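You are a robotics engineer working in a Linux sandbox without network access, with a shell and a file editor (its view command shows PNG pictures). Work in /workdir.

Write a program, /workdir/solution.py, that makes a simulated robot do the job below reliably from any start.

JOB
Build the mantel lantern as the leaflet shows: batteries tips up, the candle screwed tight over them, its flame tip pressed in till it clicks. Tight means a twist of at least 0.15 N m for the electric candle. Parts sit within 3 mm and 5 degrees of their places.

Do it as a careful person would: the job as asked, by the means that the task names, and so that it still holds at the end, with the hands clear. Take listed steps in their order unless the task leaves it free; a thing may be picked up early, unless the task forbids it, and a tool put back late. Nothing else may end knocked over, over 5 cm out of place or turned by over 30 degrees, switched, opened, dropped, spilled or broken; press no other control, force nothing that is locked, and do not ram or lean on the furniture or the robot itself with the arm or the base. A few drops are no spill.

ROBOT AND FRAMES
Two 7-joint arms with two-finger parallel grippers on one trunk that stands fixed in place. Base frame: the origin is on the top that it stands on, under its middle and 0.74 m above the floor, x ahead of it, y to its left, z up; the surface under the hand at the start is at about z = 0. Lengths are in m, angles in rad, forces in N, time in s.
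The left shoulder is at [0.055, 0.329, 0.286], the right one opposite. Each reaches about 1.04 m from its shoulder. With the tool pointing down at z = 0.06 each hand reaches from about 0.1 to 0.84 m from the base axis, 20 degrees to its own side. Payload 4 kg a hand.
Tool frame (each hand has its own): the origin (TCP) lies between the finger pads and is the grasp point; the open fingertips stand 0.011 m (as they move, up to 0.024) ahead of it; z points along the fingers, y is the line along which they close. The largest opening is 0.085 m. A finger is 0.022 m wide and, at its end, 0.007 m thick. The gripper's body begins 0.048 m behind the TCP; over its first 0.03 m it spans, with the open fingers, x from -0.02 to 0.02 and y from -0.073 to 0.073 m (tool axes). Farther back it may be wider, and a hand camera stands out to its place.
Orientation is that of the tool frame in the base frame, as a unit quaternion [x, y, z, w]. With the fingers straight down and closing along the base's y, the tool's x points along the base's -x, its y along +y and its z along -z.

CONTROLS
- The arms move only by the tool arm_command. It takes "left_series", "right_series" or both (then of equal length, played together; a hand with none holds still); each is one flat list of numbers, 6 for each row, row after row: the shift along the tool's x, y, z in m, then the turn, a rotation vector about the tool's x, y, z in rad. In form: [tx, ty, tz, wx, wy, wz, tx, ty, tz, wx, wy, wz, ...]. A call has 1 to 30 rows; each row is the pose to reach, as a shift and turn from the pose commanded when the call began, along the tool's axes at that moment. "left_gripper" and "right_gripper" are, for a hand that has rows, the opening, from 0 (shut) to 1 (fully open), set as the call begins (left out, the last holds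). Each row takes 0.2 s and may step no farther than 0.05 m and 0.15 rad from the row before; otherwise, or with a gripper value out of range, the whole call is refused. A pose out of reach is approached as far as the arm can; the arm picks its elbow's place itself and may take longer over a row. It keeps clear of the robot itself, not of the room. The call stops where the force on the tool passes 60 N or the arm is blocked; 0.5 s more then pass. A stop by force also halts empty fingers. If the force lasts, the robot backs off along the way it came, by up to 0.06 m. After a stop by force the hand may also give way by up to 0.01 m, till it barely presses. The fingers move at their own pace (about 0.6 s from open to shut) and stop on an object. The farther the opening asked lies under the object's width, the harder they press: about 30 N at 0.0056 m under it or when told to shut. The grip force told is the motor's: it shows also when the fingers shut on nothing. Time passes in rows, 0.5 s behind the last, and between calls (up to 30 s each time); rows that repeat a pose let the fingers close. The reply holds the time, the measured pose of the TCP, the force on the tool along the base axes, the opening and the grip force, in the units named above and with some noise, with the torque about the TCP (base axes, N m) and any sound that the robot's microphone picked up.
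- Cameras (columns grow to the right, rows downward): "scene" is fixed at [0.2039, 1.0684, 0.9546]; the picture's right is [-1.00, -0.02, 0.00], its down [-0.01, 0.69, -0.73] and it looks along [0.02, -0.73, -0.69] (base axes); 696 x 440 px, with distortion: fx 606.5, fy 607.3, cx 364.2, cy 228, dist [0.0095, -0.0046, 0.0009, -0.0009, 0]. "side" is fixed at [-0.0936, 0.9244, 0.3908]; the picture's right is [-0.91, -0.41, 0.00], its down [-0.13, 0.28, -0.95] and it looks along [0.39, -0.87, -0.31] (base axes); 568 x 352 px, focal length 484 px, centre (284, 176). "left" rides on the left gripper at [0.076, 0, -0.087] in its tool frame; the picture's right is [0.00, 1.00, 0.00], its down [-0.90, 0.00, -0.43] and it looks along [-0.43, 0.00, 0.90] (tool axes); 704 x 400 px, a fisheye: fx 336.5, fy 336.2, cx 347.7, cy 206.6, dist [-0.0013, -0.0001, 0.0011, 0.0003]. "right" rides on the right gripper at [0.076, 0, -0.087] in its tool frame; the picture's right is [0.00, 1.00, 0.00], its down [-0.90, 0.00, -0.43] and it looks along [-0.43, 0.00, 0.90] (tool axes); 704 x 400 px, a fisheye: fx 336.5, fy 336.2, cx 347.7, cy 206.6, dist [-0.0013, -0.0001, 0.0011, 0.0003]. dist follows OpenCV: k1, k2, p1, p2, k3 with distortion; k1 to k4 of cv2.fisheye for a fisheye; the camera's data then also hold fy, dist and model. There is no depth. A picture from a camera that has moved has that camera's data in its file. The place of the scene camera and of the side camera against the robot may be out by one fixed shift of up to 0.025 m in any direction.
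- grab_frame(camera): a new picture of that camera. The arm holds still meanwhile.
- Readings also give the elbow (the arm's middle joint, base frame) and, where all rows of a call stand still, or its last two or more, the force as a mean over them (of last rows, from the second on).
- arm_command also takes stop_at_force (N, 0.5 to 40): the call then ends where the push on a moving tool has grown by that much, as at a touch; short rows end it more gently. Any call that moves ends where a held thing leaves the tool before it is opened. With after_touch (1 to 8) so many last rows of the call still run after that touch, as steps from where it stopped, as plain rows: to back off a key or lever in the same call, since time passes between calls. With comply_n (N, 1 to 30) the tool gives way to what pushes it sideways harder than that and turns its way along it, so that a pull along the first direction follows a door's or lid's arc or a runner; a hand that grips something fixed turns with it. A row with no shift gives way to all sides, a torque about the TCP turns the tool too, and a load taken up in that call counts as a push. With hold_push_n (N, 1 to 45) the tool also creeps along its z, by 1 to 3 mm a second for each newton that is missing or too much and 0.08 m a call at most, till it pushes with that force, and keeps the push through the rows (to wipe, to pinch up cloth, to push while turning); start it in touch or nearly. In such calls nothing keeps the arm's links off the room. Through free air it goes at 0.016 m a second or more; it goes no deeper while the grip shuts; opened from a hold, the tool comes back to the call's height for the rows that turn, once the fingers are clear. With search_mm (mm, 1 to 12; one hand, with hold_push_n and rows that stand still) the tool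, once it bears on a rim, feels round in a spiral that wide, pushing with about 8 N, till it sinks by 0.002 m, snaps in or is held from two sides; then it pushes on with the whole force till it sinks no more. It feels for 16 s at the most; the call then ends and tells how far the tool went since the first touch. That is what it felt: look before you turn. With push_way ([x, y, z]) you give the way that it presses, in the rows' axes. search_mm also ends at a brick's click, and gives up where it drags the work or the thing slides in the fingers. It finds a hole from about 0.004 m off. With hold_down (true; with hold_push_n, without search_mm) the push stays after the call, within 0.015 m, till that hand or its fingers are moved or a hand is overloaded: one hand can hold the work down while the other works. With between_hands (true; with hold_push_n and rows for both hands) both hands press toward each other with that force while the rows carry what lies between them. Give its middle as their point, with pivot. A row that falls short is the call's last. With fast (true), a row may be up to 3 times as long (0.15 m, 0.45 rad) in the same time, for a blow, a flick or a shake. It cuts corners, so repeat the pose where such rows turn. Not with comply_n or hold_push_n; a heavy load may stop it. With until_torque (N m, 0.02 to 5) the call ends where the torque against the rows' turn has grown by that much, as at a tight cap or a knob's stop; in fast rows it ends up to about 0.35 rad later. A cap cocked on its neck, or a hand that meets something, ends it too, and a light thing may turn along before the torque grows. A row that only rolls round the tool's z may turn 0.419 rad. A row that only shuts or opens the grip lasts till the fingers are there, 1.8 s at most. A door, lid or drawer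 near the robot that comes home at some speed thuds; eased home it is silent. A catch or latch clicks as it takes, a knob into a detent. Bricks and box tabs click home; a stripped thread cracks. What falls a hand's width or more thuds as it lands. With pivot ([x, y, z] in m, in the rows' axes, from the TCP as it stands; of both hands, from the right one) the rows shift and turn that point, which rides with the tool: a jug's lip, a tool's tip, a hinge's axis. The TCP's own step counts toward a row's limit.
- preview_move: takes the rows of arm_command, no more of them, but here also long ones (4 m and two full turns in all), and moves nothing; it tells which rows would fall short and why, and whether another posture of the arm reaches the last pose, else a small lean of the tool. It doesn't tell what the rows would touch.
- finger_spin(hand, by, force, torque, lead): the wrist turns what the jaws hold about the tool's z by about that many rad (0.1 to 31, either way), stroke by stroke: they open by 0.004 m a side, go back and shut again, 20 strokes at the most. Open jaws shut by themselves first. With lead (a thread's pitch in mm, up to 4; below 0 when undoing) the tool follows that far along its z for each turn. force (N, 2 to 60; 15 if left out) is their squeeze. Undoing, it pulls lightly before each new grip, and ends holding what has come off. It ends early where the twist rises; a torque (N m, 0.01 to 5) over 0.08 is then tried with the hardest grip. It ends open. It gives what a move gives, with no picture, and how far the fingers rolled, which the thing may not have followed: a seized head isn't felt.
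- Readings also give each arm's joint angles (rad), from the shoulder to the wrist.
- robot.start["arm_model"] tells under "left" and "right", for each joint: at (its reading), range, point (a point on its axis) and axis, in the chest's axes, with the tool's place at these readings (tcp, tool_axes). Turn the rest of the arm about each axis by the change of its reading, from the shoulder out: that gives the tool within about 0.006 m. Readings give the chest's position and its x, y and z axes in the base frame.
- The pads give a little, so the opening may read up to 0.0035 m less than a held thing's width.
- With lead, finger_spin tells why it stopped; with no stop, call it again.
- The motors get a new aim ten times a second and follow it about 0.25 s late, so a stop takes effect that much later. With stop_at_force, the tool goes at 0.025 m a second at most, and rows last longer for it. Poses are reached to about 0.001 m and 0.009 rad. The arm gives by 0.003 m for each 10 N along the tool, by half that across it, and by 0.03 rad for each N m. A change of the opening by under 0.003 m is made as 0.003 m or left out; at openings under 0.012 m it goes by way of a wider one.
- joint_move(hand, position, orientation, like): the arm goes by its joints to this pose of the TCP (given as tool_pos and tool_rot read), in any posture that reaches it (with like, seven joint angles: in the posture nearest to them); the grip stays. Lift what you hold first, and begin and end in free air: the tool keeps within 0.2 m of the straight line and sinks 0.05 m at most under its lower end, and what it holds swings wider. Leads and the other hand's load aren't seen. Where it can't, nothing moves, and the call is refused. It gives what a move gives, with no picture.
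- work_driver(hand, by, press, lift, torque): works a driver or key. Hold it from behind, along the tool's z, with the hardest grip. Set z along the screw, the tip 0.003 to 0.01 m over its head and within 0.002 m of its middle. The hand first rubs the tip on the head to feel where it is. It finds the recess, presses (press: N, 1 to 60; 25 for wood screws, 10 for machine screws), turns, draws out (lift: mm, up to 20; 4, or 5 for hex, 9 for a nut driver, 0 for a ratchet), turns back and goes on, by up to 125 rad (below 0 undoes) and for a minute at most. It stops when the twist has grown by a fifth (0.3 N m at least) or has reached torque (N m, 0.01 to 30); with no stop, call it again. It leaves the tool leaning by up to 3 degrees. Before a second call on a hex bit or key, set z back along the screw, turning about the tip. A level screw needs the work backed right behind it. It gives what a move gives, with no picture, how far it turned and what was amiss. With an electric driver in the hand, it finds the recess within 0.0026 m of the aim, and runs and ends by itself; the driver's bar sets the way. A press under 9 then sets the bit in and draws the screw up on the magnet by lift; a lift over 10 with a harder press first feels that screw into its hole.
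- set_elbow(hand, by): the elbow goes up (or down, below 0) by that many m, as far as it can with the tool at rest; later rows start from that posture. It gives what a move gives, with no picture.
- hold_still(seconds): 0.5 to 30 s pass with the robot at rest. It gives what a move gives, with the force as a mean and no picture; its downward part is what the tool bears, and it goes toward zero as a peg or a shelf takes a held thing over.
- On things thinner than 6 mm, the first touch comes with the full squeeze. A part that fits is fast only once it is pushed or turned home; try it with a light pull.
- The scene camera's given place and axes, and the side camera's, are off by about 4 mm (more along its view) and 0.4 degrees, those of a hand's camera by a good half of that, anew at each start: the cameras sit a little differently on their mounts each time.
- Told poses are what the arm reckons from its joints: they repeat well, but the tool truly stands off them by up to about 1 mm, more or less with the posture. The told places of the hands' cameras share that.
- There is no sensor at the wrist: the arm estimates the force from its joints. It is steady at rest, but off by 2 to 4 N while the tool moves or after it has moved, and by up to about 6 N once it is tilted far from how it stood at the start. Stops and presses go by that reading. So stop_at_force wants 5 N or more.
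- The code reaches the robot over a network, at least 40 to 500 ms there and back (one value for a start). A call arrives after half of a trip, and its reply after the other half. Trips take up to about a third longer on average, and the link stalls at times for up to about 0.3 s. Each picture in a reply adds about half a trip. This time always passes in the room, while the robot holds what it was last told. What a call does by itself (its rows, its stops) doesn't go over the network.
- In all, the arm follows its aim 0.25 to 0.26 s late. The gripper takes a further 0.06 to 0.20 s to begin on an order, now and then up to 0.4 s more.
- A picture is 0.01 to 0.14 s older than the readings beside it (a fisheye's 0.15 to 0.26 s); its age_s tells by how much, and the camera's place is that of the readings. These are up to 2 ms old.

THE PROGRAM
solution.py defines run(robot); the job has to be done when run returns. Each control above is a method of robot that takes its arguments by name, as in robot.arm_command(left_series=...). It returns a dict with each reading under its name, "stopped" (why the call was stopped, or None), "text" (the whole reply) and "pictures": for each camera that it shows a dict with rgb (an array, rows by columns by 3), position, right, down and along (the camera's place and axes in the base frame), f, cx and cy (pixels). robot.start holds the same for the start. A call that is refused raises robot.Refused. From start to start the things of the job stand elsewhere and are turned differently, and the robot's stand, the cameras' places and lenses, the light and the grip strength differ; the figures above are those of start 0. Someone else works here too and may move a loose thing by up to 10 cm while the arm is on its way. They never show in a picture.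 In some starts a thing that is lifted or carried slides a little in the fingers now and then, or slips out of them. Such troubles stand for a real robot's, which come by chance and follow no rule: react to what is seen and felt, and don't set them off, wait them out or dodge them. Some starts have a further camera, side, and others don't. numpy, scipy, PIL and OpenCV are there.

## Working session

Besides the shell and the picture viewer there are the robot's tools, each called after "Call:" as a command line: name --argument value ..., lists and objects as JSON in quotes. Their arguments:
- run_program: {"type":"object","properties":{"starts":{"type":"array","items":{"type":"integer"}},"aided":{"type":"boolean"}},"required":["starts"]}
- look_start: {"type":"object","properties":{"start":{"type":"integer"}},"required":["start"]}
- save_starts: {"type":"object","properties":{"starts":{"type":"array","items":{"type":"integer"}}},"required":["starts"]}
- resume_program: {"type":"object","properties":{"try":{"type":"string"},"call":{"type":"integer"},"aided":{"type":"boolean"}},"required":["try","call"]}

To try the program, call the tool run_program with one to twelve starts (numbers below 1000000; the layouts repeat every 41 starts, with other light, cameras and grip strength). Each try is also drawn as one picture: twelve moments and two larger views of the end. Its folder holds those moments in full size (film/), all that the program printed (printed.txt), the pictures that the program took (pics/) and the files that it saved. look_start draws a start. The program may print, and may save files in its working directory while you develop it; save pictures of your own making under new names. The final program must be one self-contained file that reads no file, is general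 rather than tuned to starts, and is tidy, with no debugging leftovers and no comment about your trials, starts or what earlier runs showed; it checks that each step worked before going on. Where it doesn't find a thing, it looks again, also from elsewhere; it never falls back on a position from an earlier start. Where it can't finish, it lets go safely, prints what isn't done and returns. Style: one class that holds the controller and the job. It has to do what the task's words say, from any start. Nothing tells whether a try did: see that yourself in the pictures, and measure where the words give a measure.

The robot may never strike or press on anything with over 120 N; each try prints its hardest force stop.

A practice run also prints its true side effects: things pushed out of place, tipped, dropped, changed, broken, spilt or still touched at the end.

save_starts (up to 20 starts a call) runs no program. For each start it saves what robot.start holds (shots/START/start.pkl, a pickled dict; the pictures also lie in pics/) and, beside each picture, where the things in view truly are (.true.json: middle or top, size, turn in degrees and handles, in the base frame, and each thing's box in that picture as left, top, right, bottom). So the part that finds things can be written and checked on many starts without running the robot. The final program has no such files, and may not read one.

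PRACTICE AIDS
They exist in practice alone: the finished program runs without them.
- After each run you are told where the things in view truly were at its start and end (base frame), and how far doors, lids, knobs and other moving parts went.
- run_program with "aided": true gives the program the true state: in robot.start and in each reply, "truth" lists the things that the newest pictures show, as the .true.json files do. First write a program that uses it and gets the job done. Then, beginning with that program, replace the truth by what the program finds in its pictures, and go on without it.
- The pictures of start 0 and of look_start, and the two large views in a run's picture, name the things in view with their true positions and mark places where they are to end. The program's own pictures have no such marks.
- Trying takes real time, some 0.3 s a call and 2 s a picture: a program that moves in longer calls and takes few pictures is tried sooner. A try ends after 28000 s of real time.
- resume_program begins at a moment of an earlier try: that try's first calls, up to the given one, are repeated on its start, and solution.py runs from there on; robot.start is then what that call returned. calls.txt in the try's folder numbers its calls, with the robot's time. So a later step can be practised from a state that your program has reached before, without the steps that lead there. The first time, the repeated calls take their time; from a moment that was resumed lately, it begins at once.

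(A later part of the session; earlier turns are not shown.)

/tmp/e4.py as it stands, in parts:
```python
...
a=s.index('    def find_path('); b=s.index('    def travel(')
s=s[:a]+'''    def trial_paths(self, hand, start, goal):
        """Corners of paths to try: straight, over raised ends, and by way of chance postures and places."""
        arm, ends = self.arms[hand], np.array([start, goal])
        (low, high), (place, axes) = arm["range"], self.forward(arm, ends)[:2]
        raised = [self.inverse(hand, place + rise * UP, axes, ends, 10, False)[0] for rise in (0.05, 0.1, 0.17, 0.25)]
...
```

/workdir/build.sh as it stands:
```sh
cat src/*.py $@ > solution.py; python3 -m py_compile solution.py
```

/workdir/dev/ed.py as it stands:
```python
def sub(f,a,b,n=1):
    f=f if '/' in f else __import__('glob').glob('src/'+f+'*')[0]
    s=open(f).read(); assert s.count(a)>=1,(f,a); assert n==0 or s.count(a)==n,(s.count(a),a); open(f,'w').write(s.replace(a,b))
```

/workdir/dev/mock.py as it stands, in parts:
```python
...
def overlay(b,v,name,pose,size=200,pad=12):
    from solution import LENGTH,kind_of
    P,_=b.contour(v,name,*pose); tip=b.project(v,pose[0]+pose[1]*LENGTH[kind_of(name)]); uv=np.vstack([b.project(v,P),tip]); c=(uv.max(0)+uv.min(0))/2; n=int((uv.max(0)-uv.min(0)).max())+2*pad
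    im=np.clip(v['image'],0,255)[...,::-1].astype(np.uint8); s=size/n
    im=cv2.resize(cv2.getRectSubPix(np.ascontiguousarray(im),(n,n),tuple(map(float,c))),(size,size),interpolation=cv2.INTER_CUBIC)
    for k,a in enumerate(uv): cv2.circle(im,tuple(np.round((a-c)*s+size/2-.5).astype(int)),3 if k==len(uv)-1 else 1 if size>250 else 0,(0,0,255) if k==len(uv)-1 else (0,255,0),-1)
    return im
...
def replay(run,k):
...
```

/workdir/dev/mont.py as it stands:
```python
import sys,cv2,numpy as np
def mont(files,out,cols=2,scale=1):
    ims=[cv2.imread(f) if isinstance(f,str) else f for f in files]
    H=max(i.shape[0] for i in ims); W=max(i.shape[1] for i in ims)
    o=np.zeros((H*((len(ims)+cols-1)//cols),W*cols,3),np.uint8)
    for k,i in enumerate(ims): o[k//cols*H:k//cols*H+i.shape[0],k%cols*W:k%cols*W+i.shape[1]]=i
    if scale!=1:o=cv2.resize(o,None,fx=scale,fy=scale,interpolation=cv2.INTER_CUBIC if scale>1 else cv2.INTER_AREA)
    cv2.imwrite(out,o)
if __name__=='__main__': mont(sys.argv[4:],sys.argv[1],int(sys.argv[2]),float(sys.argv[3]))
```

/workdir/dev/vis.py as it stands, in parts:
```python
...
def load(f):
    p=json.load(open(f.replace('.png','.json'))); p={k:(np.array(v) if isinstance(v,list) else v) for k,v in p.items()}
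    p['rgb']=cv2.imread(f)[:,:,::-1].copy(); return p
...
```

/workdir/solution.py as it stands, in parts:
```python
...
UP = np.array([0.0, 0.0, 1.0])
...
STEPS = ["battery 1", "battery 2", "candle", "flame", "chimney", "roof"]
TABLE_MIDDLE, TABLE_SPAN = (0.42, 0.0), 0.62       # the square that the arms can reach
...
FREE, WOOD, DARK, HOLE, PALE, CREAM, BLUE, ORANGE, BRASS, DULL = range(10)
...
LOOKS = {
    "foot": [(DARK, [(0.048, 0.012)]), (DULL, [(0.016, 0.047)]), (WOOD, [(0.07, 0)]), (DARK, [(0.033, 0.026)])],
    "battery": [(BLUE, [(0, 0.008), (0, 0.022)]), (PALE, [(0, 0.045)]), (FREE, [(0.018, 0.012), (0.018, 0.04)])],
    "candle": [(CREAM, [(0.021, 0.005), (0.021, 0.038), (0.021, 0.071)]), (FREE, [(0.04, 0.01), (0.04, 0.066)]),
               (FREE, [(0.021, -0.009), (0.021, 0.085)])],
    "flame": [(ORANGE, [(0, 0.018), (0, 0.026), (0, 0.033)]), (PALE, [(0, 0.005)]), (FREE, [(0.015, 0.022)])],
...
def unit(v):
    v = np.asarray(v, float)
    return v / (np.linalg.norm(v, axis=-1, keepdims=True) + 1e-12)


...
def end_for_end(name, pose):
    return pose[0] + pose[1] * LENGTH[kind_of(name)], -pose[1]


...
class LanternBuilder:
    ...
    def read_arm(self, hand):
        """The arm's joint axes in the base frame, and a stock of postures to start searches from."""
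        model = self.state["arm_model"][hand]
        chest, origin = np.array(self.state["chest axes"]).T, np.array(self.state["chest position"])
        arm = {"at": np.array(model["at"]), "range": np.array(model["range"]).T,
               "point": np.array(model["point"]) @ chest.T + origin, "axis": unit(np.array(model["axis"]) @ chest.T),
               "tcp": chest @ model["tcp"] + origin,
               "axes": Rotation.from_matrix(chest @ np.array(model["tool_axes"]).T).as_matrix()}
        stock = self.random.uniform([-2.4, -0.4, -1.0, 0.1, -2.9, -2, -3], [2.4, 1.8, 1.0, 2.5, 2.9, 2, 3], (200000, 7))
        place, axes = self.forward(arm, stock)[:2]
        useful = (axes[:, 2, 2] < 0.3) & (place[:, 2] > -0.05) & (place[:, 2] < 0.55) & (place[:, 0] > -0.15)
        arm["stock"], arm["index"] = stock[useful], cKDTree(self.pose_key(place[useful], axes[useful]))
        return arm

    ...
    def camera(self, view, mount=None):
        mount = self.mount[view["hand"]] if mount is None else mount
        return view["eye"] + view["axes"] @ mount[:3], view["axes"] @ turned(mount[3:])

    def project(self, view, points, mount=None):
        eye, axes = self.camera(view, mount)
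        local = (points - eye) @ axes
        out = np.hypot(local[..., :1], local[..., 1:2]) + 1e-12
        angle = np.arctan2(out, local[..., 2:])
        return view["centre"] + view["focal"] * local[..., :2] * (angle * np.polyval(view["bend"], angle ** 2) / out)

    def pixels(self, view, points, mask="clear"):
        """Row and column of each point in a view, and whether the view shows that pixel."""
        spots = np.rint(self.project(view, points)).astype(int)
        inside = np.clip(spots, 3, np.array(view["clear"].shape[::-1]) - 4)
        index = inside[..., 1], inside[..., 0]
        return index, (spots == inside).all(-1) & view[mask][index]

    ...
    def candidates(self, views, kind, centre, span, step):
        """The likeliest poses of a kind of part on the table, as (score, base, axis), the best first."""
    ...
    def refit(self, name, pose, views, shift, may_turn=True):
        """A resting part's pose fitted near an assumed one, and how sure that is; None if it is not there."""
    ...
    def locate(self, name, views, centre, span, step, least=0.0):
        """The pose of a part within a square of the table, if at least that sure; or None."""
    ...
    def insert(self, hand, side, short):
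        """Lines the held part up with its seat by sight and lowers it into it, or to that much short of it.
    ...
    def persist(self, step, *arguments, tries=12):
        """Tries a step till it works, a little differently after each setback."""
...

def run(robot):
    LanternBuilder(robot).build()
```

```bash
cd /workdir && cat src/60_handling.py; cat dev/mock.py; cat dev/zv.py; cat dev/strip.py
```

```text
    # ------------------------------------------------------------------ handling

    def pick(self, hand, load, side, postures):
        """Takes a resting part, looking at it twice on the way."""
        name, width = load[0], width_of(load)
        self.move(hand, opening=width + PLAY)
        self.go_along(hand, postures)
        for share in (0.7, 0):
            views = [self.look(hand)]
            self.find_block(views, self.parts[name][0], 0.12)
            base, axis = self.confirm(name, views)
            place, axes = self.tool_poses(load, base, axis, side)
            balls = self.hand_balls(width + PLAY)
            if self.gaps(place + balls[:, :3] @ axes.T, balls[:, 3], [name]).min() < -0.001:
                raise Setback(f"the fingers have no room beside the {name}")
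            self.reach(hand, place - 0.028 * axes[:, 2] + share * self.lookout(axes), axes, within=0.0008)
        thin = GRIP[kind_of(name)][0] < 0.02 and abs(axis[2]) < 0.7      # the fingers then feel for the table
        self.move(hand, place - 0.004 * thin * UP, axes, step=0.002 if thin else 0.004, stop_at_force=6)
        self.note("grasp", self.pose(hand)[0] - place)
        if np.linalg.norm(self.pose(hand)[0] - place) > 0.005:
            raise Setback(f"the fingers met something on their way to the {name}")
        if thin:
            self.move(hand, self.pose(hand)[0] + 0.0012 * UP)
        self.move(hand, opening=width - PLAY)
        if not width - 0.005 < self.opening(hand) < width + 0.004:
            self.move(hand, opening=width + PLAY)
            raise Setback(f"the fingers did not close on the {name}")
        place, axes = self.pose(hand)
        own_base = (base - place) @ axes * [1, 0, 1] + load[1] * [0, 1, 0]
        self.held[hand] = name, own_base, unit(axis @ axes * [1, 0, 1]) if width == GRIP[kind_of(name)][0] else load[2]
        del self.parts[name]
        self.move(hand, place + self.lift_from(name, base, axes), step=0.015)

    def lower(self, hand, height, step, force):
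        """Lowers the load's base to a height, or till it bears on something; gives the height it got to."""
        name = self.held[hand][0]
        drop = self.things()[name][0][2] - height
        reply = self.move(hand, self.pose(hand)[0] - drop * UP, step=step, stop_at_force=force)
        self.note("lower", name, height, self.things()[name][0], reply["stopped"], np.array(self.state[hand + "_force"]))
        return self.things()[name][0][2]

    def let_go(self, hand):
        load = self.held[hand]
        self.parts[load[0]], self.held[hand] = self.things()[load[0]], None
        self.move(hand, opening=width_of(load) + 0.007)
        place, axes = self.pose(hand)
        self.move(hand, place + 0.05 * unit(UP - 2 * axes[:, 2]), step=0.015)

    def put_down(self, hand, spots=None):
        """Lays or stands the held part on a free spot of the table."""
        name, _, own_axis = load = self.held[hand]
        spots = spots or self.free_spots(name, name not in ("chimney", "roof") and own_axis[2] > -0.85)
        cost, postures, base, axis, side = self.best_spot(hand, load, spots)
        self.note("put down", name, cost, base, axis)
        if not np.isfinite(cost):
            raise Setback(f"there is no place to put the {name} down")
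        self.go_along(hand, postures)
        self.reach(hand, *self.tool_poses(load, base + 0.015 * UP, axis, side))
        self.lower(hand, base[2] - 0.004, 0.002, 5)
        self.move(hand, self.pose(hand)[0] + 0.0005 * UP)
        self.let_go(hand)
        self.parts[name] = base, axis

    def shift_block(self, name):
        """Slides the parts block 3 cm away from a part that lies against it."""
        (place, angle), middle = self.block, middle_of(name, self.parts[name])
        shifts = 0.03 * level(angle + np.arange(4) * math.pi / 2)
        outline = np.array([(x, y, 0.01) for x in np.linspace(-0.075, 0.075, 7) for y in (-0.025, 0.025)]) @ turned(angle * UP).T
        normals, offsets = self.room["block"]
        costs = [10 * ramp(self.gaps(place + shift + outline, 0, [name, "block"]).min(), 0.005, -0.005)
                 - 100 * min((normals @ (middle - shift) - offsets).max(), 0.035) for shift in shifts]
        shift = shifts[np.argmin(costs)]
        along, way = (a.ravel() for a in np.meshgrid((-0.03, 0, 0.03), (angle, angle + math.pi)))
        grips = place + along[:, None] * level(angle) + (self.finger_reach(0.05) + 0.005) * UP
        places = np.stack([grips + 0.05 * UP, grips, grips + shift, grips + shift + 0.05 * UP], 1)
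        axes = np.repeat(hand_axes(UP, level(way), np.zeros(len(way)))[:, None], 4, 1)
        hand, (above, grip, moved, clear), axes = self.go_with_either(places, axes, 0.075, 10 * np.abs(along), ["block"])
        self.move(hand, grip, axes[0], step=0.004, stop_at_force=6)
        if np.linalg.norm(self.pose(hand)[0] - grip) > 0.005:
            raise Setback("the fingers met something on their way to the block")
        self.move(hand, opening=0.044)
        self.block_shifted = True
        self.move(hand, moved, step=0.004, stop_at_force=12)
        self.enter_block((place + self.pose(hand)[0] - grip)[:2], angle)
        self.move(hand, opening=0.065)
        self.move(hand, clear)

    def insert(self, hand, side, short):
        """Lines the held part up with its seat by sight and lowers it into it, or to that much short of it.

        Once it has borne on the rim, it is watched from two sides and tried at places that spiral outward."""
        name, misses = self.held[hand][0], 0
        _, entry, depth = SEAT[kind_of(name)]
        for _ in range(10):
            seat = self.measure(hand, misses > 0) + 0.0004 * math.sqrt(max(misses - 1, 0)) * level(2.4 * misses)
            base = self.things()[name][0]
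            self.reach(hand, *self.tool_poses(self.held[hand], np.r_[seat[:2], max(base[2], entry + 0.002)], UP, side), within=0.0003)
            if base[2] > entry + 0.009:
                if self.lower(hand, entry + 0.004, 0.004, 7) > entry + 0.007:
                    self.move(hand, self.pose(hand)[0] + 0.004 * UP)
            elif np.linalg.norm((seat - base)[:2]) < 0.0025:
                goal = depth + short - 0.002 * (not short)
                height = self.lower(hand, max(entry - 0.007, goal), 0.0012, 7 + misses)
                if goal + 0.001 < height < entry - 0.004:
                    height = self.lower(hand, goal - 0.001 * (not short), 0.003, 10 + 2 * misses)
                if name == "roof" and height < entry - 0.003:
                    height = self.lower(hand, depth - 0.012, 0.0015, 20)
                if height < depth + short + (0.006 if kind_of(name) == "battery" else 0.0025):
                    return
                misses += 1
                self.move(hand, self.pose(hand)[0] + max(entry + 0.004 - height, 0.003) * UP, step=0.005)
        self.bores_known = False
        self.blocked.append((hand, side))
        raise Setback(f"the {name} did not go into its seat")

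    def seat(self, hand):
        """Puts the held part into its seat, lets it go and checks that it is there."""
        name = self.held[hand][0]
        cost, postures, side, short = self.best_seating(hand, self.held[hand])
        if not np.isfinite(cost):
            self.put_down(hand)
            raise Setback(f"the {name} cannot be seated from this grip")
        try:
            self.go_along(hand, postures, SEAT[kind_of(name)][0] + 0.03)
        except Setback:
            if self.held[hand]:
                self.blocked.append((hand, side))
            raise
        self.insert(hand, side, short)
        self.let_go(hand)
        self.accept(hand, name)

    def accept(self, hand, name, least=0.4):
        """Counts a part as built in if the two cameras show it in its seat."""
        seat = self.seat_of(name)
        self.parts[name] = seat + 0.002 * (name == "flame") * UP, UP
        excess = self.inspect(hand, name, least) - seat[2]
        self.parts[name][0][2] = seat[2] + excess * (excess > 0.001)
        if excess > PROUD.get(kind_of(name), 0.003):
            raise Setback(f"the {name} is not down in its seat")
        self.seated.append(name)

    def recheck(self, name):
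        """Looks, from above, at a part that may be on the lantern but was not seen to go into its seat."""
        top = self.parts[name][0][2] + LENGTH[kind_of(name)]
        hand, _ = self.above(name, (top + 0.09, top + 0.07), 0.06)
        with contextlib.suppress(Setback):
            self.accept(hand, name, 0.56)
        if name in self.missing:
            raise Setback(f"the {name} is not on the lantern")

    def above(self, name, heights, opening, rolls=()):
        """Takes an empty hand, pointing down, above a built-in part; gives the hand and its axes."""
        stops = [(height, 0) for height in heights] + [(heights[-1], roll) for roll in rolls]
        first = hand_axes(UP, level(np.radians(np.arange(0, 360, 15))), np.zeros(24))
        places = np.tile([self.parts[name][0] * [1, 1, 0] + height * UP for height, _ in stops], (24, 1, 1))
        axes = np.stack([first @ turned(roll * UP) for _, roll in stops], 1)
        hand, _, axes = self.go_with_either(places, axes, opening, ignore=self.seated, watched=heights[-1])
        return hand, axes[0]

    def tighten(self):
        """Screws the candle down till the twist is well over what counts as tight."""
        hand, axes = self.above("candle", (0.16, 0.095), 0.066, (1.5, 3.0, 4.5))
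        self.inspect(hand, "candle")
        place = self.parts["candle"][0] * [1, 1, 0]
        self.reach(hand, place + 0.13 * UP, axes, within=0.0006)
        if self.move(hand, place + 0.095 * UP, axes, step=0.005, stop_at_force=7)["stopped"]:
            raise Setback("the fingers met something on their way round the candle")
        reply = self.send("finger_spin", hand=hand, by=16, force=15, torque=TIGHT, lead=2)
        self.note("spin", reply["fingers rolled"], reply["strokes"], self.pose(hand)[0], self.joints(hand)[6])
        self.move(hand, opening=0.06)
        self.move(hand, self.pose(hand)[0] + 0.06 * UP)
        self.parts["candle"] = place + 0.021 * UP, UP
        height = self.inspect(hand, "candle")
        if "rose to the torque" not in (reply["stopped"] or "") or height > SCREWED_DOWN + 0.002:
            raise Setback("the candle is not yet tight")
        self.parts["candle"] = self.parts["candle"][0] * [1, 1, 0] + SCREWED_DOWN * UP, UP

    def press(self, name):
        """Presses a part with one fingertip, harder and harder till it is home; the flame tip has to click."""
        seat = SEAT[kind_of(name)][2]
        depth = seat + LENGTH[kind_of(name)] + self.finger_reach(0)
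        hand, axes = self.above(name, (depth + 0.047, depth), 0.0)
        height = self.inspect(hand, name)
        home = self.seat_of(name) * [1, 1, 0] + depth * UP + 0.003 * axes[:, 1]
        self.reach(hand, home + (0.013 + height - seat) * UP, axes, within=0.0005)
        for past in (0.004, 0.007, 0.01, 0.013, 0.016):       # the arm gives by 3 mm for each 10 N
            reply = self.move(hand, home - past * UP, axes, step=0.0012, stop_at_force=40)
            left = self.pose(hand)[0][2] - depth
            self.note("press", past, self.pose(hand)[0] - home, self.state[hand + "_force"], reply.get("heard"))
            if reply.get("heard") or reply["stopped"] or self.state[hand + "_force"][2] > 45 or name != "flame" and left < 0:
                break
        self.move(hand, self.pose(hand)[0] + 0.05 * UP)
        self.parts[name][0][2] = seat
        height = self.inspect(hand, name)
        if height > seat + (0.004 if name == "flame" else 0.002) or abs(left) > 0.003:
            self.parts[name][0][2] = height
            if kind_of(name) == "battery":                    # it is wedged and has to come out again
                self.seated.remove(name)
                self.take(name)
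            raise Setback(f"the {name} is not pressed home")
import sys,pickle,time,json; sys.path.insert(0,'.'); sys.path.insert(0,'dev')
import numpy as np
from scipy.spatial.transform import Rotation
np.set_printoptions(precision=4,suppress=True,linewidth=170)
class Mock:
    "kinematics only"
    class Refused(Exception): pass
    def __init__(s,i):
        s.i=i; s.start=pickle.load(open(f'shots/{i}/start.pkl','rb')); s.b=None; s.log=[]
    def put(s,h,q):
        p,R=s.b.forward(s.b.arms[h],np.array([q]))[:2]
        return {h+'_tool_pos':p[0].tolist(),h+'_tool_rot':Rotation.from_matrix(R[0]).as_quat().tolist(),h+'_joint angles':list(q),'stopped':None,'text':''}
    def joint_move(s,hand,position,orientation,like):
        s.log.append(('jm',hand,np.round(position,3))); return s.put(hand,np.array(like))
    def arm_command(s,**k):
        out={'stopped':None,'text':''}
        for h in('left','right'):
            if h+'_series' in k:
                p,R=s.b.pose(h); q=s.b.joints(h)
                for r in np.reshape(k[h+'_series'],(-1,6)):
                    q=s.b.inverse(h,(p+R@r[:3])[None],(R@Rotation.from_rotvec(r[3:]).as_matrix())[None],q[None],8,False)[0][0]
                out.update(s.put(h,q))
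                if h+'_gripper' in k: out[h+'_grip_width']=k[h+'_gripper']*.085
        return out
    def grab_frame(s,camera): return {'pictures':{}}
def truth(i):
    out={}
    import glob
    for f in glob.glob(f'shots/{i}/pics/*.true.json'):
        for t in json.load(open(f)) if isinstance(json.load(open(f)),list) else json.load(open(f))['things']:
            out[(t['name'],tuple(np.round(t.get('middle',t.get('top')),3)))]=t
    return list(out.values())
import glob,cv2
def truth(i):
    th={}
    for f in glob.glob(f'shots/{i}/pics/*.true.json'):
        for t in json.load(open(f))['things']: th[(t['name'],tuple(t['centre']))]=t
    out={}; nb=0
    for (n,c),t in sorted(th.items()):
        n={'tip':'flame'}.get(n.split()[-1],n.split()[-1]); c=np.array(c); y=np.radians(t['yaw'])
        if n=='battery': nb+=1; n=f'battery {nb}'
        if n in('leaflet','block'): out[n]=(c,y); continue
        L={'foot':.05,'battery':.05,'candle':.076,'flame':.045,'chimney':.135,'roof':.05}[n.split()[0]]
        a=np.array([0,0,1.])
        if t['tilt']>45:
            y+={'candle':np.pi,'flame':-np.pi/2,'battery':np.pi}[n.split()[0]]; a=np.array([np.cos(y),np.sin(y),0])
        out[n]=(c-a*L/2,a)
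    if i==22: out['block']=(np.array([.19,.085,.009]),-np.pi/2)
    return out
def loadpic(f):
    p=json.load(open(f.replace('.png','.json'))); p['rgb']=cv2.imread(f)[:,:,::-1].copy(); return p
SURVEYS={int(d.split('start')[1]):d for d in sorted(glob.glob('runs/01[45]_start*'))}
def survey_pics(i):
    return [f for f in sorted(glob.glob(SURVEYS[i]+'/pics/*.png')) if 'left' in f or 'right' in f]
def view_of(b,f,opening=None):
    "offline view from a saved hand picture"
    CAMERA_AT=np.array([.076,0,-.087])
    p=loadpic(f); h='left' if 'left' in f.split('/')[-1] else 'right'
    A=Rotation.from_matrix(np.column_stack([p['right'],p['down'],p['along']])).as_matrix()
    M=np.array([[0,-.902,-.4317],[1,0,0],[0,-.4317,.902]]); R=Rotation.from_matrix(A@M.T).as_matrix()
    b.state[h+'_tool_pos']=p['position']-R@CAMERA_AT; b.state[h+'_tool_rot']=Rotation.from_matrix(R).as_quat()
    if opening is not None: b.state[h+'_grip_width']=opening
    return b.read_picture(h,p)
def survey_views(i):
    from solution import LanternBuilder
    r=Mock(i); b=r.b=LanternBuilder(r); F=survey_pics(i)
    V=[view_of(b,f) for f in F[:2]]
    for h in('left','right'): b.state[h+'_joint angles']=[0.6,0.1,0.3,1.5,0,1.5,0]
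    return b,V+[view_of(b,f,0.) for f in F[2:]]
def overlay(b,v,name,pose,size=200,pad=12):
    from solution import LENGTH,kind_of
    P,_=b.contour(v,name,*pose); tip=b.project(v,pose[0]+pose[1]*LENGTH[kind_of(name)]); uv=np.vstack([b.project(v,P),tip]); c=(uv.max(0)+uv.min(0))/2; n=int((uv.max(0)-uv.min(0)).max())+2*pad
    im=np.clip(v['image'],0,255)[...,::-1].astype(np.uint8); s=size/n
    im=cv2.resize(cv2.getRectSubPix(np.ascontiguousarray(im),(n,n),tuple(map(float,c))),(size,size),interpolation=cv2.INTER_CUBIC)
    for k,a in enumerate(uv): cv2.circle(im,tuple(np.round((a-c)*s+size/2-.5).astype(int)),3 if k==len(uv)-1 else 1 if size>250 else 0,(0,0,255) if k==len(uv)-1 else (0,255,0),-1)
    return im
def true_world(i):
    from solution import LanternBuilder,level,UP
    r=Mock(i); b=r.b=LanternBuilder(r); T=truth(i); b.room={'behind':b.convex([level(0.0)],[-0.24])}; b.calibrated={'left','right'}
    c,y=T.pop('leaflet'); b.room['leaflet']=b.box(c[:2],y,[((1,0,0),.218),((-1,0,0),.218),((0,0,1),.272),((0,1,0),.1),((0,-.891,.454),.093),((0,0,-1),0)])
    back=round((y+np.pi/2)/(np.pi/2))%4
    b.room['wall']=b.convex([-level(back*np.pi/2)],[-(.45 if back else (.75 if c[0]>.5 else .68))])
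    for k,o in enumerate({0:(.73,min(.64,.64+c[1]),None,.73),1:(1.03,.43,.13,None),3:(1.03,None,.13,.43)}[back]):
        if o: b.room[f'board {k}']=b.convex([-level(k*np.pi/2),UP],[-o,.17])
    if 'block' in T:
        c,y=T.pop('block'); b.enter_block(c[:2],y)
    b.parts=T
    b.bore_angle=[np.radians(t['yaw']) for f in glob.glob(f'shots/{i}/pics/*.true.json') for t in json.load(open(f))['things'] if t['name']=='lantern foot'][0]
    for h in('left','right'): b.state.update(r.put(h,[0.6,0.1,0.3,1.5,0,1.5,0]))
    return b
def replay(run,k):
    "builder state and view at view number k of a run"
    from solution import LanternBuilder
    run=sorted(glob.glob(f'runs/{run}*'),key=len)[0]; i=int(run.split('start')[1])%41
    r=Mock(i if i<30 else 0); b=r.b=getattr(replay,'b',None) or LanternBuilder(r); replay.b=b; b.note=lambda *w:print(*[np.round(np.hstack(x),4) if isinstance(x,(tuple,np.ndarray)) else x for x in w])
    d=pickle.load(open(f'{run}/view_{k:03d}.pkl','rb')); h=d.pop('hand'); b.rays={}
    for n,v in d.items(): setattr(b,n,v)
    if b.bore_angle is None: b.bore_angle=0.
    f=[f for f in sorted(glob.glob(run+'/pics/*.png'),key=lambda f:int(f.split('/')[-1].split('_')[0])) if '/000_' not in f][k-1]
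    v=b.read_picture(h,loadpic(f))
    if 'leaflet' in b.room: b.cover_leaflet(v)
    return b,v
def full(b,v,things=None):
    im=np.clip(v['image'],0,255)[...,::-1].astype(np.uint8).copy()
    for n,p in (b.things() if things is None else things).items():
        for a in b.project(v,b.contour(v,n,*p)[0]): cv2.circle(im,tuple(np.round(a).astype(int)),0,(0,255,0),-1)
    return im
# python3 dev/zv.py size cols height span run:views... : zoom on the lantern axis at a height (m), span in m; believed state after the fit (next view's state)
from mock import *
from solution import *
from mont import mont
size,cols,height,span=int(sys.argv[1]),int(sys.argv[2]),float(sys.argv[3]),float(sys.argv[4]); ims=[]
for a in sys.argv[5:]:
  run,ks=a.split(':')
  for k in ks.split(','):
    b,v=replay(run,int(k)); f=b.parts['foot'][0]; P=f+height*UP; c=b.project(v,P); n=int(span/np.linalg.norm(v['eye']-P)*336); s=size/n
    im=cv2.resize(cv2.getRectSubPix(np.ascontiguousarray(np.clip(v['image']*1.3,0,255)[...,::-1].astype(np.uint8)),(n,n),tuple(map(float,c))),(size,size),interpolation=cv2.INTER_CUBIC)
    def dots(P,col):
        for q in b.project(v,P): cv2.circle(im,tuple(np.round((q-c)*s+size/2-.5).astype(int)),0,col,-1)
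    for name,p in b.things().items(): dots(b.contour(v,name,*p)[0],(0,255,0))
    if b.bore_angle is not None and 'candle' not in b.seated:
        for sg in (1,-1): dots(f+BORE_TOP*UP+sg*BORE_OFFSET*level(b.bore_angle)+BORE_RADIUS*level(np.arange(30)*math.pi/15),(0,0,255))
    cv2.putText(im,run[-2:]+':'+k+v['hand'][0],(3,12),0,.4,(0,255,255)); ims.append(im)
mont(ims,'v/a.png',cols,1)
# builds the final solution.py from src without the debugging
import glob,re
s=''.join(open(f).read() for f in sorted(glob.glob('src/*.py')))
a=s.index('    def note(self'); b=s.index('    def send(self')
s=s[:a]+s[b:]
s=re.sub(r'        if reply.get\("heard"\) or reply.get\("stopped"\) and.*\n','',s)
s=re.sub(r'(?m)^ *self\.(note|dump)\(.*\n','',s)
s=s.replace('except self.robot.Refused as refusal:','except self.robot.Refused:')
s=s.replace('''        reply = self.move(hand, self.pose(hand)[0] - drop * UP''','''        self.move(hand, self.pose(hand)[0] - drop * UP''')
open('solution.py','w').write(s)
```

```bash
cd /workdir && cat > dev/t30.py <<'E'
from mock import *
from solution import *
from mont import mont
ims=[];V=[]
for k in range(35,41):
    b,v=replay('032_start102',k); V.append(v)
    im=np.clip(v['image'],0,255)[...,::-1].astype(np.uint8).copy()
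    im[~v['plain']]=im[~v['plain']]*0.5+np.array([0,0,60])
    P=np.array([.079,-.037,.038]); c=b.project(v,P); cv2.circle(im,tuple(np.round(c).astype(int)),30,(0,255,0),1)
    ims.append(im); print(k,v['eye'],b.missing)
mont(ims,'v/a.png',2,1)
for c in b.candidates(V[:3],'candle',(.079,-.037),.06,.004)[:4]: print(c)
print(b.room.keys())
E
python3 dev/t30.py | tail -n 20
```

```text
35 [ 0.2265 -0.0224  0.4366] {'candle': array([ 0.1293, -0.0578,  0.1837])}
36 [0.3487 0.0266 0.4369] {'candle': array([ 0.1293, -0.0578,  0.1837])}
37 [ 0.3286 -0.1036  0.4364] {'candle': array([ 0.1293, -0.0578,  0.1837])}
38 [0.3398 0.1475 0.449 ] {'candle': array([ 0.1293, -0.0578,  0.1837])}
39 [0.47   0.1646 0.4479] {'candle': array([ 0.1293, -0.0578,  0.1837])}
40 [0.3906 0.269  0.4486] {'candle': array([ 0.1293, -0.0578,  0.1837])}
(np.float64(0.556646174869129), array([ 0.0764, -0.0704,  0.0229]), array([0.1736, 0.9848, 0.    ]))
(np.float64(0.5430076942942886), array([ 0.051 , -0.067 ,  0.0229]), array([0., 1., 0.]))
(np.float64(0.5334112616091012), array([ 0.0181, -0.096 ,  0.0229]), array([0.866, 0.5  , 0.   ]))
(np.float64(0.34160766721802), array([ 0.075, -0.037,  0.   ]), array([0., 0., 1.]))
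dict_keys(['behind', 'leaflet', 'wall', 'board 0', 'board 1', 'board 2', 'board 3', 'block'])
```

View /workdir/v/a.png

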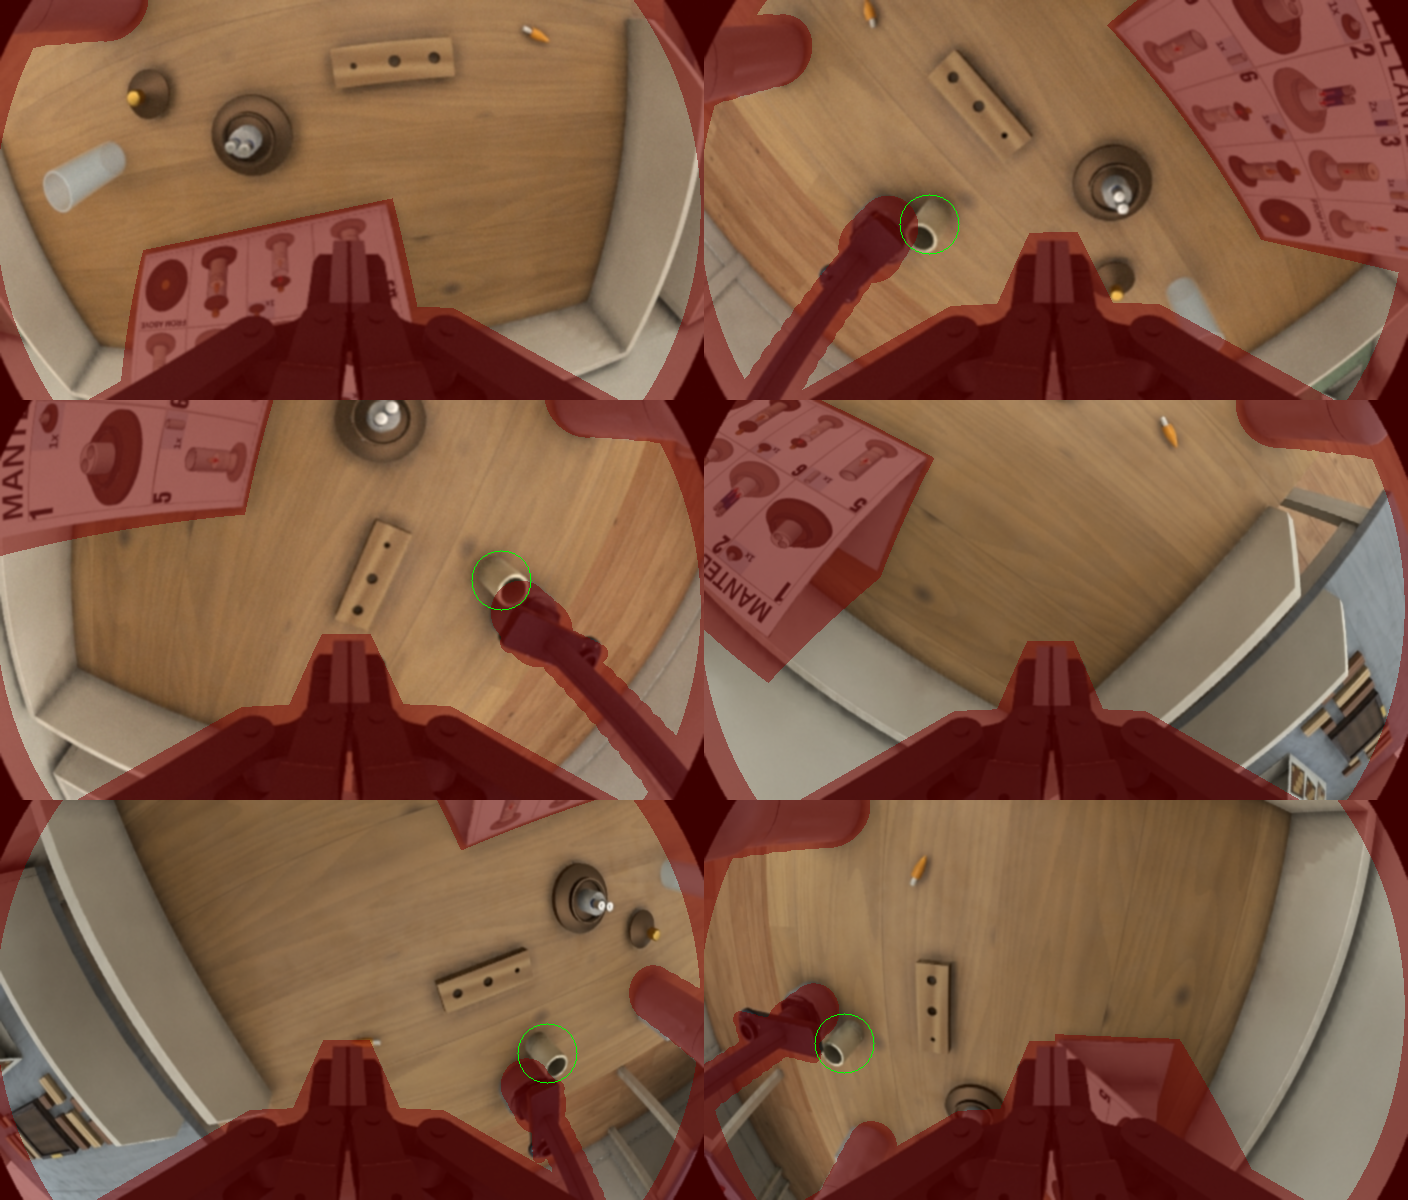

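```bash
cd /workdir && cat > dev/t31.py <<'E'
from mock import *
from solution import *
from mont import mont
ims=[];V=[]
pose=(np.array([.079,-.037,.076]),-UP)
for k in (36,37,39,40):
    b,v=replay('032_start102',k); V.append(v)
    im=overlay(b,v,'candle',pose,300,20); ims.append(im)
    e=b.camera(v)[0]; w=unit((e-pose[0])*[1,1,0])
    for z in (.01,.03,.05,.07):
        P=np.array([[.079,-.037,z]])+.023*w
        idx,sh=b.pixels(v,P); rgb=v['image'][idx][0]; l=np.log(rgb+4); t=np.array([l.mean(),l[0]-l[1],l[2]-l[1]])-b.wood[v['hand']]
        print(k,z,sh,t,np.round(v['colours'][idx][0].astype(float),1))
mont(ims,'v/a.png',4,1)
print(b.refit('candle',pose,V,.004))
print(b.refit('candle',end_for_end('candle',pose),V,.004))
E
python3 dev/t31.py | tail -n 30
```

```text
36 0.01 [ True] [-0.4616 -0.0649  0.0316] [1. 0. 1. 0. 0. 0. 0. 0. 0. 0.]
36 0.03 [ True] [-0.119  -0.0838  0.0518] [0.7 0.7 0.  0.  0.  0.  0.  0.  0.  0. ]
36 0.05 [ True] [-0.0179 -0.0925  0.0347] [0.6 0.6 0.  0.  0.  0.  0.  0.  0.  0. ]
36 0.07 [ True] [ 0.0114 -0.0974  0.0507] [0.4 0.4 0.  0.  0.  0.  0.  0.  0.  0. ]
37 0.01 [ True] [-0.4304 -0.0603  0.0132] [1. 0. 1. 0. 0. 0. 0. 0. 0. 0.]
37 0.03 [ True] [-0.1379 -0.0665  0.0351] [1.  1.  0.1 0.  0.  0.  0.  0.  0.  0. ]
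37 0.05 [ True] [-0.0777 -0.079   0.0195] [0.8 0.8 0.  0.  0.  0.  0.  0.  0.  0. ]
37 0.07 [ True] [-0.0611 -0.084   0.0237] [0.7 0.7 0.  0.  0.  0.  0.  0.  0.  0. ]
39 0.01 [ True] [-0.5183 -0.0817  0.0321] [0.8 0.  0.8 0.  0.  0.  0.  0.  0.  0. ]
39 0.03 [ True] [-0.1687 -0.084   0.0501] [0.7 0.7 0.2 0.  0.  0.  0.  0.  0.  0. ]
39 0.05 [ True] [-0.016  -0.0888  0.0526] [0.6 0.6 0.  0.  0.  0.  0.  0.  0.  0. ]
39 0.07 [ True] [-0.0483 -0.0934  0.0425] [0.5 0.5 0.  0.  0.  0.  0.  0.  0.  0. ]
40 0.01 [ True] [-0.3408 -0.1142  0.103 ] [0.1 0.  0.1 0.  0.  0.  0.  0.  0.  0.5]
40 0.03 [ True] [-0.0549 -0.1131  0.0807] [0.1 0.1 0.  0.  0.  0.  0.  0.  0.  0.3]
40 0.05 [ True] [ 0.0073 -0.1093  0.0711] [0.2 0.2 0.  0.  0.  0.  0.  0.  0.  0.1]
40 0.07 [ True] [ 0.0447 -0.1223  0.1019] [0.  0.  0.  0.  0.  0.  0.  0.  0.  0.6]
refit candle [ 0.078  -0.0358  0.076   0.      0.     -1.    ] 0.6652180504987051 0.47288384264434713
((array([ 0.078 , -0.0358,  0.076 ]), array([ 0.,  0., -1.])), np.float64(0.31457086791620903))
refit candle [ 0.0749 -0.0366  0.      0.      0.      1.    ] 0.503676876446736 0.5629160551436383
refit candle [ 0.0779 -0.0358  0.076   0.      0.     -1.    ] 0.6649788165893671 0.47329011385425185
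((array([ 0.0779, -0.0358,  0.076 ]), array([ 0.,  0., -1.])), np.float64(0.3147278998142472))
```

View /workdir/v/a.png

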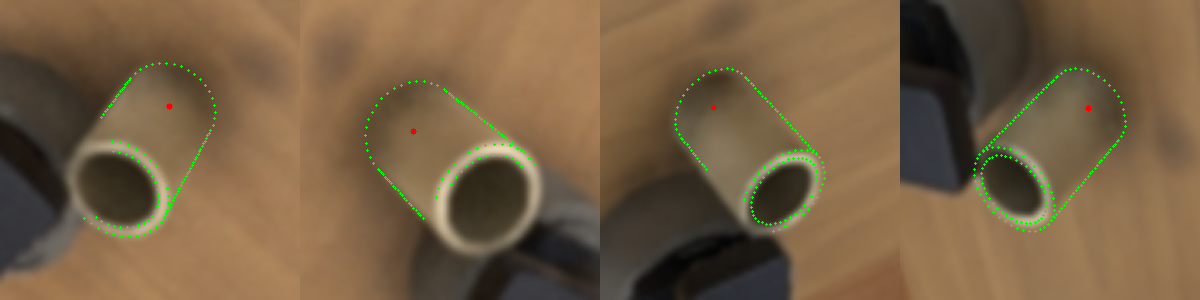

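```bash
cd /workdir && python3 - <<'E'
import sys; sys.path.insert(0,'dev')
from ed import sub
sub('00','''    "flame": [(ORANGE,''','''    "candle upright": [(CREAM, [(0.02, 0.076)]), (CREAM, [(0.011, 0.076)]), (FREE, [(0.033, 0.076)]), (FREE, [(0.04, 0.01)])],
    "candle upside down": [(CREAM, [(0.0207, 0)]), (HOLE, [(0.01, 0)]), (FREE, [(0.033, 0)]), (FREE, [(0.04, 0.066)])],
    "flame": [(ORANGE,''')
sub('20','''        return [(colour, np.vstack([base + height * axis + radius * ring[:len(ring) if radius else 1]
                                    for radius, height in rings])) for colour, rings in LOOKS[kind]]''','''        looks = LOOKS.get(kind + ("", " upright", " upside down")[int(axis[2] / 0.7)], LOOKS[kind])
        return [(colour, np.vstack([base + height * axis + radius * ring[:len(ring) if radius else 1]
                                    for radius, height in rings])) for colour, rings in looks]''')
sub('20','''        rests = {"battery": [(1, *upright), (0.85, *lying), (0.8, length * UP, -UP)], "candle": [(1, *lying), (0.8, *upright)],
                 "flame": [(1, *lying)], "chimney": [(1, *upright), (0.8, *lying)]}.get(kind, [(1, *upright)])''','''        rests = {"battery": [(1, *upright), (0.85, *lying), (0.8, length * UP, -UP)],
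                 "candle": [(1, *lying), (0.8, *upright), (0.8, length * UP, -UP)],
                 "flame": [(1, *lying)], "chimney": [(1, *upright), (0.8, *lying)]}.get(kind, [(1, *upright)])''')
E
./build.sh; cat > dev/t32.py <<'E'
from mock import *
from solution import *
V=[]
for k in range(35,44):
    b,v=replay('032_start102',k); V.append(v)
    if k%3==1:
        for c in b.candidates(V,'candle',TABLE_MIDDLE,TABLE_SPAN,.004)[:4]: print(c)
        print('->',b.locate('candle',V,TABLE_MIDDLE,TABLE_SPAN,.004))
E
python3 dev/t32.py | tail -n 40; cat dev/t20.py; grep -n "joint_move" runs/032_start102/calls.txt | head -40 | cut -c1-150; grep -n "slipped" runs/032_start102/log.txt
```

```text
(np.float64(0.6340032163225314), array([ 0.3211, -0.5684,  0.0229]), array([-0.766 ,  0.6428,  0.    ]))
(np.float64(0.6196547810391279), array([ 0.2871, -0.579 ,  0.0229]), array([0.866, 0.5  , 0.   ]))
(np.float64(0.5909602419851219), array([ 0.3251, -0.6124,  0.0229]), array([-0.766 ,  0.6428,  0.    ]))
(np.float64(0.5274233995656306), array([0.68 , 0.224, 0.   ]), array([0., 0., 1.]))
refit candle [ 0.3252 -0.5596  0.0229 -0.8562  0.5166  0.    ] 0.16730290456590327 0.32021219996076944
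refit candle [ 0.2853 -0.568   0.0229  0.9414  0.3372  0.    ] 0.3168069824847159 0.38476640621881303
refit candle [ 0.3222 -0.6182  0.0229 -0.5791  0.8152  0.    ] 0.2648855885559762 0.46729800976819247
refit candle [ 0.6693  0.2237 -0.      0.      0.      1.    ] 0.2424054449616835 0.57499635671735
refit candle [ 0.6689  0.2244  0.076   0.      0.     -1.    ] 0.23754651042805008 0.21098147261768901
-> None
(np.float64(0.6340032163225314), array([ 0.3211, -0.5684,  0.0229]), array([-0.766 ,  0.6428,  0.    ]))
(np.float64(0.6196547810391279), array([ 0.2871, -0.579 ,  0.0229]), array([0.866, 0.5  , 0.   ]))
(np.float64(0.5909602419851219), array([ 0.3251, -0.6124,  0.0229]), array([-0.766 ,  0.6428,  0.    ]))
(np.float64(0.5175944190159368), array([ 0.08 , -0.036,  0.076]), array([ 0.,  0., -1.]))
refit candle [ 0.3208 -0.5655  0.0229 -0.7927  0.6096  0.    ] 0.21878968293994966 0.6862842400050995
refit candle [ 0.2829 -0.5648  0.0229  0.9689  0.2476  0.    ] 0.2384929625094747 0.27609432639782716
refit candle [ 0.3222 -0.6185  0.0229 -0.5785  0.8157  0.    ] 0.26559356485527974 0.46729801372102525
refit candle [ 0.0781 -0.0358  0.076   0.      0.     -1.    ] 0.6656125807089777 0.8019931235395868
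-> (array([ 0.0781, -0.0358,  0.076 ]), array([ 0.,  0., -1.]))
(np.float64(0.6364798934004015), array([ 0.2426, -0.4734,  0.0229]), array([ 0.9848, -0.1736,  0.    ]))
(np.float64(0.6265467595770025), array([ 0.236 , -0.526 ,  0.0229]), array([0., 1., 0.]))
(np.float64(0.6206639126818339), array([ 0.3094, -0.5186,  0.0229]), array([-0.9848,  0.1736,  0.    ]))
(np.float64(0.524982859661119), array([ 0.08 , -0.036,  0.076]), array([ 0.,  0., -1.]))
refit candle [ 0.2432 -0.4771  0.0229  0.9962 -0.0868  0.    ] 0.19275514764054644 0.6295227296411028
refit candle [ 0.233  -0.5254  0.0229  0.0565  0.9984  0.    ] 0.16724263998619515 0.5993670439483256
refit candle [ 0.3104 -0.5184  0.0229 -0.9845  0.1755  0.    ] 0.1323686841999491 0.6737138307502122
refit candle [ 0.0781 -0.0358  0.076   0.      0.     -1.    ] 0.6656311020951687 0.8019931990652226
-> (array([ 0.0781, -0.0358,  0.076 ]), array([ 0.,  0., -1.]))
# dry stress run: parts moved, turned and toppled at random.  python3 dev/t20.py layout:seed ...
import os; os.environ['OMP_NUM_THREADS']=os.environ['OPENBLAS_NUM_THREADS']='1'
import sys,io,contextlib; args=sys.argv[1:]; sys.argv=sys.argv[:1]
from t9 import *
def jumble(b,rng,names,topple):
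    for n in names:
        base,ax=b.parts[n]; k=kind_of(n); mid=middle_of(n,(base,ax))
        for _ in range(300):
            m=mid+level(rng.uniform(0,7))*rng.uniform(.03,.1); lying=abs(ax[2])<.7 or (k=='battery' and topple)
            a=level(rng.uniform(0,7)) if lying else UP; m[2]=SECTION[k][0][:,0].max() if lying else LENGTH[k]/2
            pose=m-a*LENGTH[k]/2,a; R=max(s[0] for s in SOLID[k])
            P=np.array([pose[0]+a*LENGTH[k]*t for t in(0.1,.5,.9)]); P[:,2]=.011
            if b.gaps(P,R,[n]).min()>.015 and P[:,0].min()>.03 and P[:,0].max()<.88: b.parts[n]=pose; break
for a in args:
    i,seed=map(int,a.split(':')); b=true_world(i); t=time.time(); b.o=''; b.w={}; b.bores_known=True; rng=np.random.default_rng(seed*100+i)
    if seed==99: b.parts['battery 1']=np.array([.3614,.0776,.0068]),unit([-.62,-.78,0])
    elif seed: jumble(b,rng,['foot']*(seed%2)+['battery 1','battery 2','candle','flame'],rng.random()<.7)
    b.order_batteries(); ok='ok'
    note=b.note; b.note=lambda *w:(setattr(b,'o',b.o+f' !!{str(w[1])[:40]}!!') if w[0]=='Setback:' else note(*w))
    with contextlib.redirect_stdout(io.StringIO()):
        for n in STEPS:
            try: b.persist(b.install,n)
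            except Setback as e: ok='FAIL '+n; break
    print(a,ok,b.parts['foot'][0][:2].round(2),b.o,'t%.0f'%(time.time()-t),flush=True)
3:3 7.3 s joint_move
13:13 22.1 s joint_move
14:14 26.0 s joint_move
25:25 59.1 s joint_move
26:26 61.5 s joint_move
43:43 83.9 s joint_move
44:44 91.8 s joint_move
61:61 116.8 s joint_move
62:62 120.0 s joint_move
73:73 135.0 s joint_move
74:74 136.7 s joint_move
76:76 148.0 s joint_move
98:98 178.6 s joint_move
99:99 180.3 s joint_move
110:110 194.2 s joint_move
111:111 197.8 s joint_move
135:135 228.7 s joint_move
136:136 231.8 s joint_move
148:148 244.7 s joint_move
149:149 248.0 s joint_move
150:150 251.2 s joint_move
151:151 254.2 s joint_move
161:161 270.3 s joint_move
162:162 274.1 s joint_move
172:172 290.1 s joint_move
182:182 308.4 s joint_move
192:192 326.9 s joint_move
193:193 329.9 s joint_move
203:203 347.9 s joint_move
204:204 350.4 s joint_move
214:214 369.0 s joint_move
215:215 371.6 s joint_move
225:225 400.4 s joint_move
235:235 419.6 s joint_move
245:245 438.8 s joint_move
256:256 459.8 s joint_move
257:257 462.6 s joint_move
260:260 467.7 s joint_move
270:270 484.2 s joint_move
280:280 500.8 s joint_move
101:[245] Setback: the candle slipped out of the fingers
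```

Call:
resume_program --try "032_start102" --call 149

```text
start 102: the program ran to its end; ended at 1063 s after 401 calls; force stops 0; side effects: none; picture: runs/033_start102/film.png
truly, at the start (base frame, m): lantern foot middle [0.308, -0.161, 0.025], turned -109.0 degrees; battery middle [0.344, -0.065, 0.025], turned 94.0 degrees; battery middle [0.143, -0.149, 0.025], turned -129.0 degrees; frosted glass chimney middle [0.294, -0.41, 0.068], turned 64.0 degrees; lantern roof middle [0.216, -0.3, 0.025], turned -25.0 degrees; electric candle middle [0.146, -0.042, 0.023], turned -2.0 degrees; flame tip middle [0.211, 0.24, 0.007], turned 156.0 degrees; leaflet middle [0.549, -0.195, 0.133], turned -85.0 degrees; parts block middle [0.24, 0.035, 0.009], turned -90.0 degrees
truly, at the end (base frame, m): lantern foot middle [0.308, -0.161, 0.025], turned -109.0 degrees; battery middle [0.311, -0.153, 0.045], turned 86.0 degrees; battery middle [0.305, -0.17, 0.045], turned -85.0 degrees; frosted glass chimney middle [0.294, -0.41, 0.068], turned 64.0 degrees; lantern roof middle [0.216, -0.3, 0.025], turned -25.0 degrees; electric candle middle [0.079, -0.037, 0.038], turned 19.0 degrees; flame tip middle [0.211, 0.24, 0.007], turned 156.0 degrees; leaflet middle [0.549, -0.195, 0.133], turned -85.0 degrees; parts block middle [0.24, 0.035, 0.009], turned -90.0 degrees
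Setback: the battery 1 is nowhere to be seen
Setback: the battery 1 is nowhere to be seen
Setback: the battery 1 is nowhere to be seen
Setback: the battery 1 is nowhere to be seen
Setback: the battery 1 cannot be taken
Setback: the battery 1 cannot be taken
Setback: the battery 1 cannot be taken
Setback: the battery 1 cannot be taken
Setback: the battery 1 cannot be taken
Setback: the battery 1 cannot be taken
Setback: the battery 1 cannot be taken
Setback: the battery 1 cannot be taken
Not done: battery 1, battery 2, candle, flame, chimney, roof (the battery 1 cannot be taken).
```

```bash
cd /workdir && cat > dev/res.py <<'E'
# python3 dev/res.py run view : solution.py that goes on from the believed state at that view (practice only)
import sys,pickle,base64,glob
d=pickle.load(open(f'runs/{sys.argv[1]}/view_{int(sys.argv[2]):03d}.pkl','rb')); d.pop('hand'); st=d.pop('state'); d['arm_model']=st['arm_model']
s=''.join(open(f).read() for f in sorted(glob.glob('src/*.py')))
s=s[:s.index('def run(robot)')]+f'''def run(robot):
    import pickle,base64
    d=pickle.loads(base64.b64decode({base64.b64encode(pickle.dumps(d))!r}))
    robot.start.setdefault("arm_model",d.pop("arm_model"))
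    b=LanternBuilder(robot)
    for k,v in d.items(): setattr(b,k,v)
    try:
        for n in STEPS:
            if n not in b.seated: b.persist(b.install,n)
        print("built")
    except Setback as e: print("not done",e)
    b.persist(b.clear_hands,tries=3)
'''
open('solution.py','w').write(s)
E
python3 dev/res.py 032_start102 35; python3 -m py_compile solution.py
```

```text
(no output)
```

Call:
resume_program --try "032_start102" --call 149

```text
start 102: the program ran to its end; ended at 288 s after 22 calls; force stops 0; side effects: none; picture: runs/034_start102/film.png
truly, at the start (base frame, m): lantern foot middle [0.308, -0.161, 0.025], turned -109.0 degrees; battery middle [0.344, -0.065, 0.025], turned 94.0 degrees; battery middle [0.143, -0.149, 0.025], turned -129.0 degrees; frosted glass chimney middle [0.294, -0.41, 0.068], turned 64.0 degrees; lantern roof middle [0.216, -0.3, 0.025], turned -25.0 degrees; electric candle middle [0.146, -0.042, 0.023], turned -2.0 degrees; flame tip middle [0.211, 0.24, 0.007], turned 156.0 degrees; leaflet middle [0.549, -0.195, 0.133], turned -85.0 degrees; parts block middle [0.24, 0.035, 0.009], turned -90.0 degrees
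truly, at the end (base frame, m): lantern foot middle [0.308, -0.161, 0.025], turned -109.0 degrees; battery middle [0.311, -0.153, 0.045], turned 86.0 degrees; battery middle [0.305, -0.17, 0.045], turned -85.0 degrees; frosted glass chimney middle [0.294, -0.41, 0.068], turned 64.0 degrees; lantern roof middle [0.216, -0.3, 0.025], turned -25.0 degrees; electric candle middle [0.079, -0.037, 0.038], turned 19.0 degrees; flame tip middle [0.211, 0.24, 0.007], turned 156.0 degrees; parts block middle [0.24, 0.035, 0.009], turned -90.0 degrees
Setback: the candle cannot be taken
Setback: the candle cannot be taken
Setback: the candle cannot be taken
Setback: the candle cannot be taken
Setback: the candle cannot be taken
Setback: the candle cannot be taken
Setback: the candle cannot be taken
Setback: the candle cannot be taken
Setback: the candle cannot be taken
Setback: the candle cannot be taken
Setback: the candle cannot be taken
Setback: the candle cannot be taken
not done the candle cannot be taken
```

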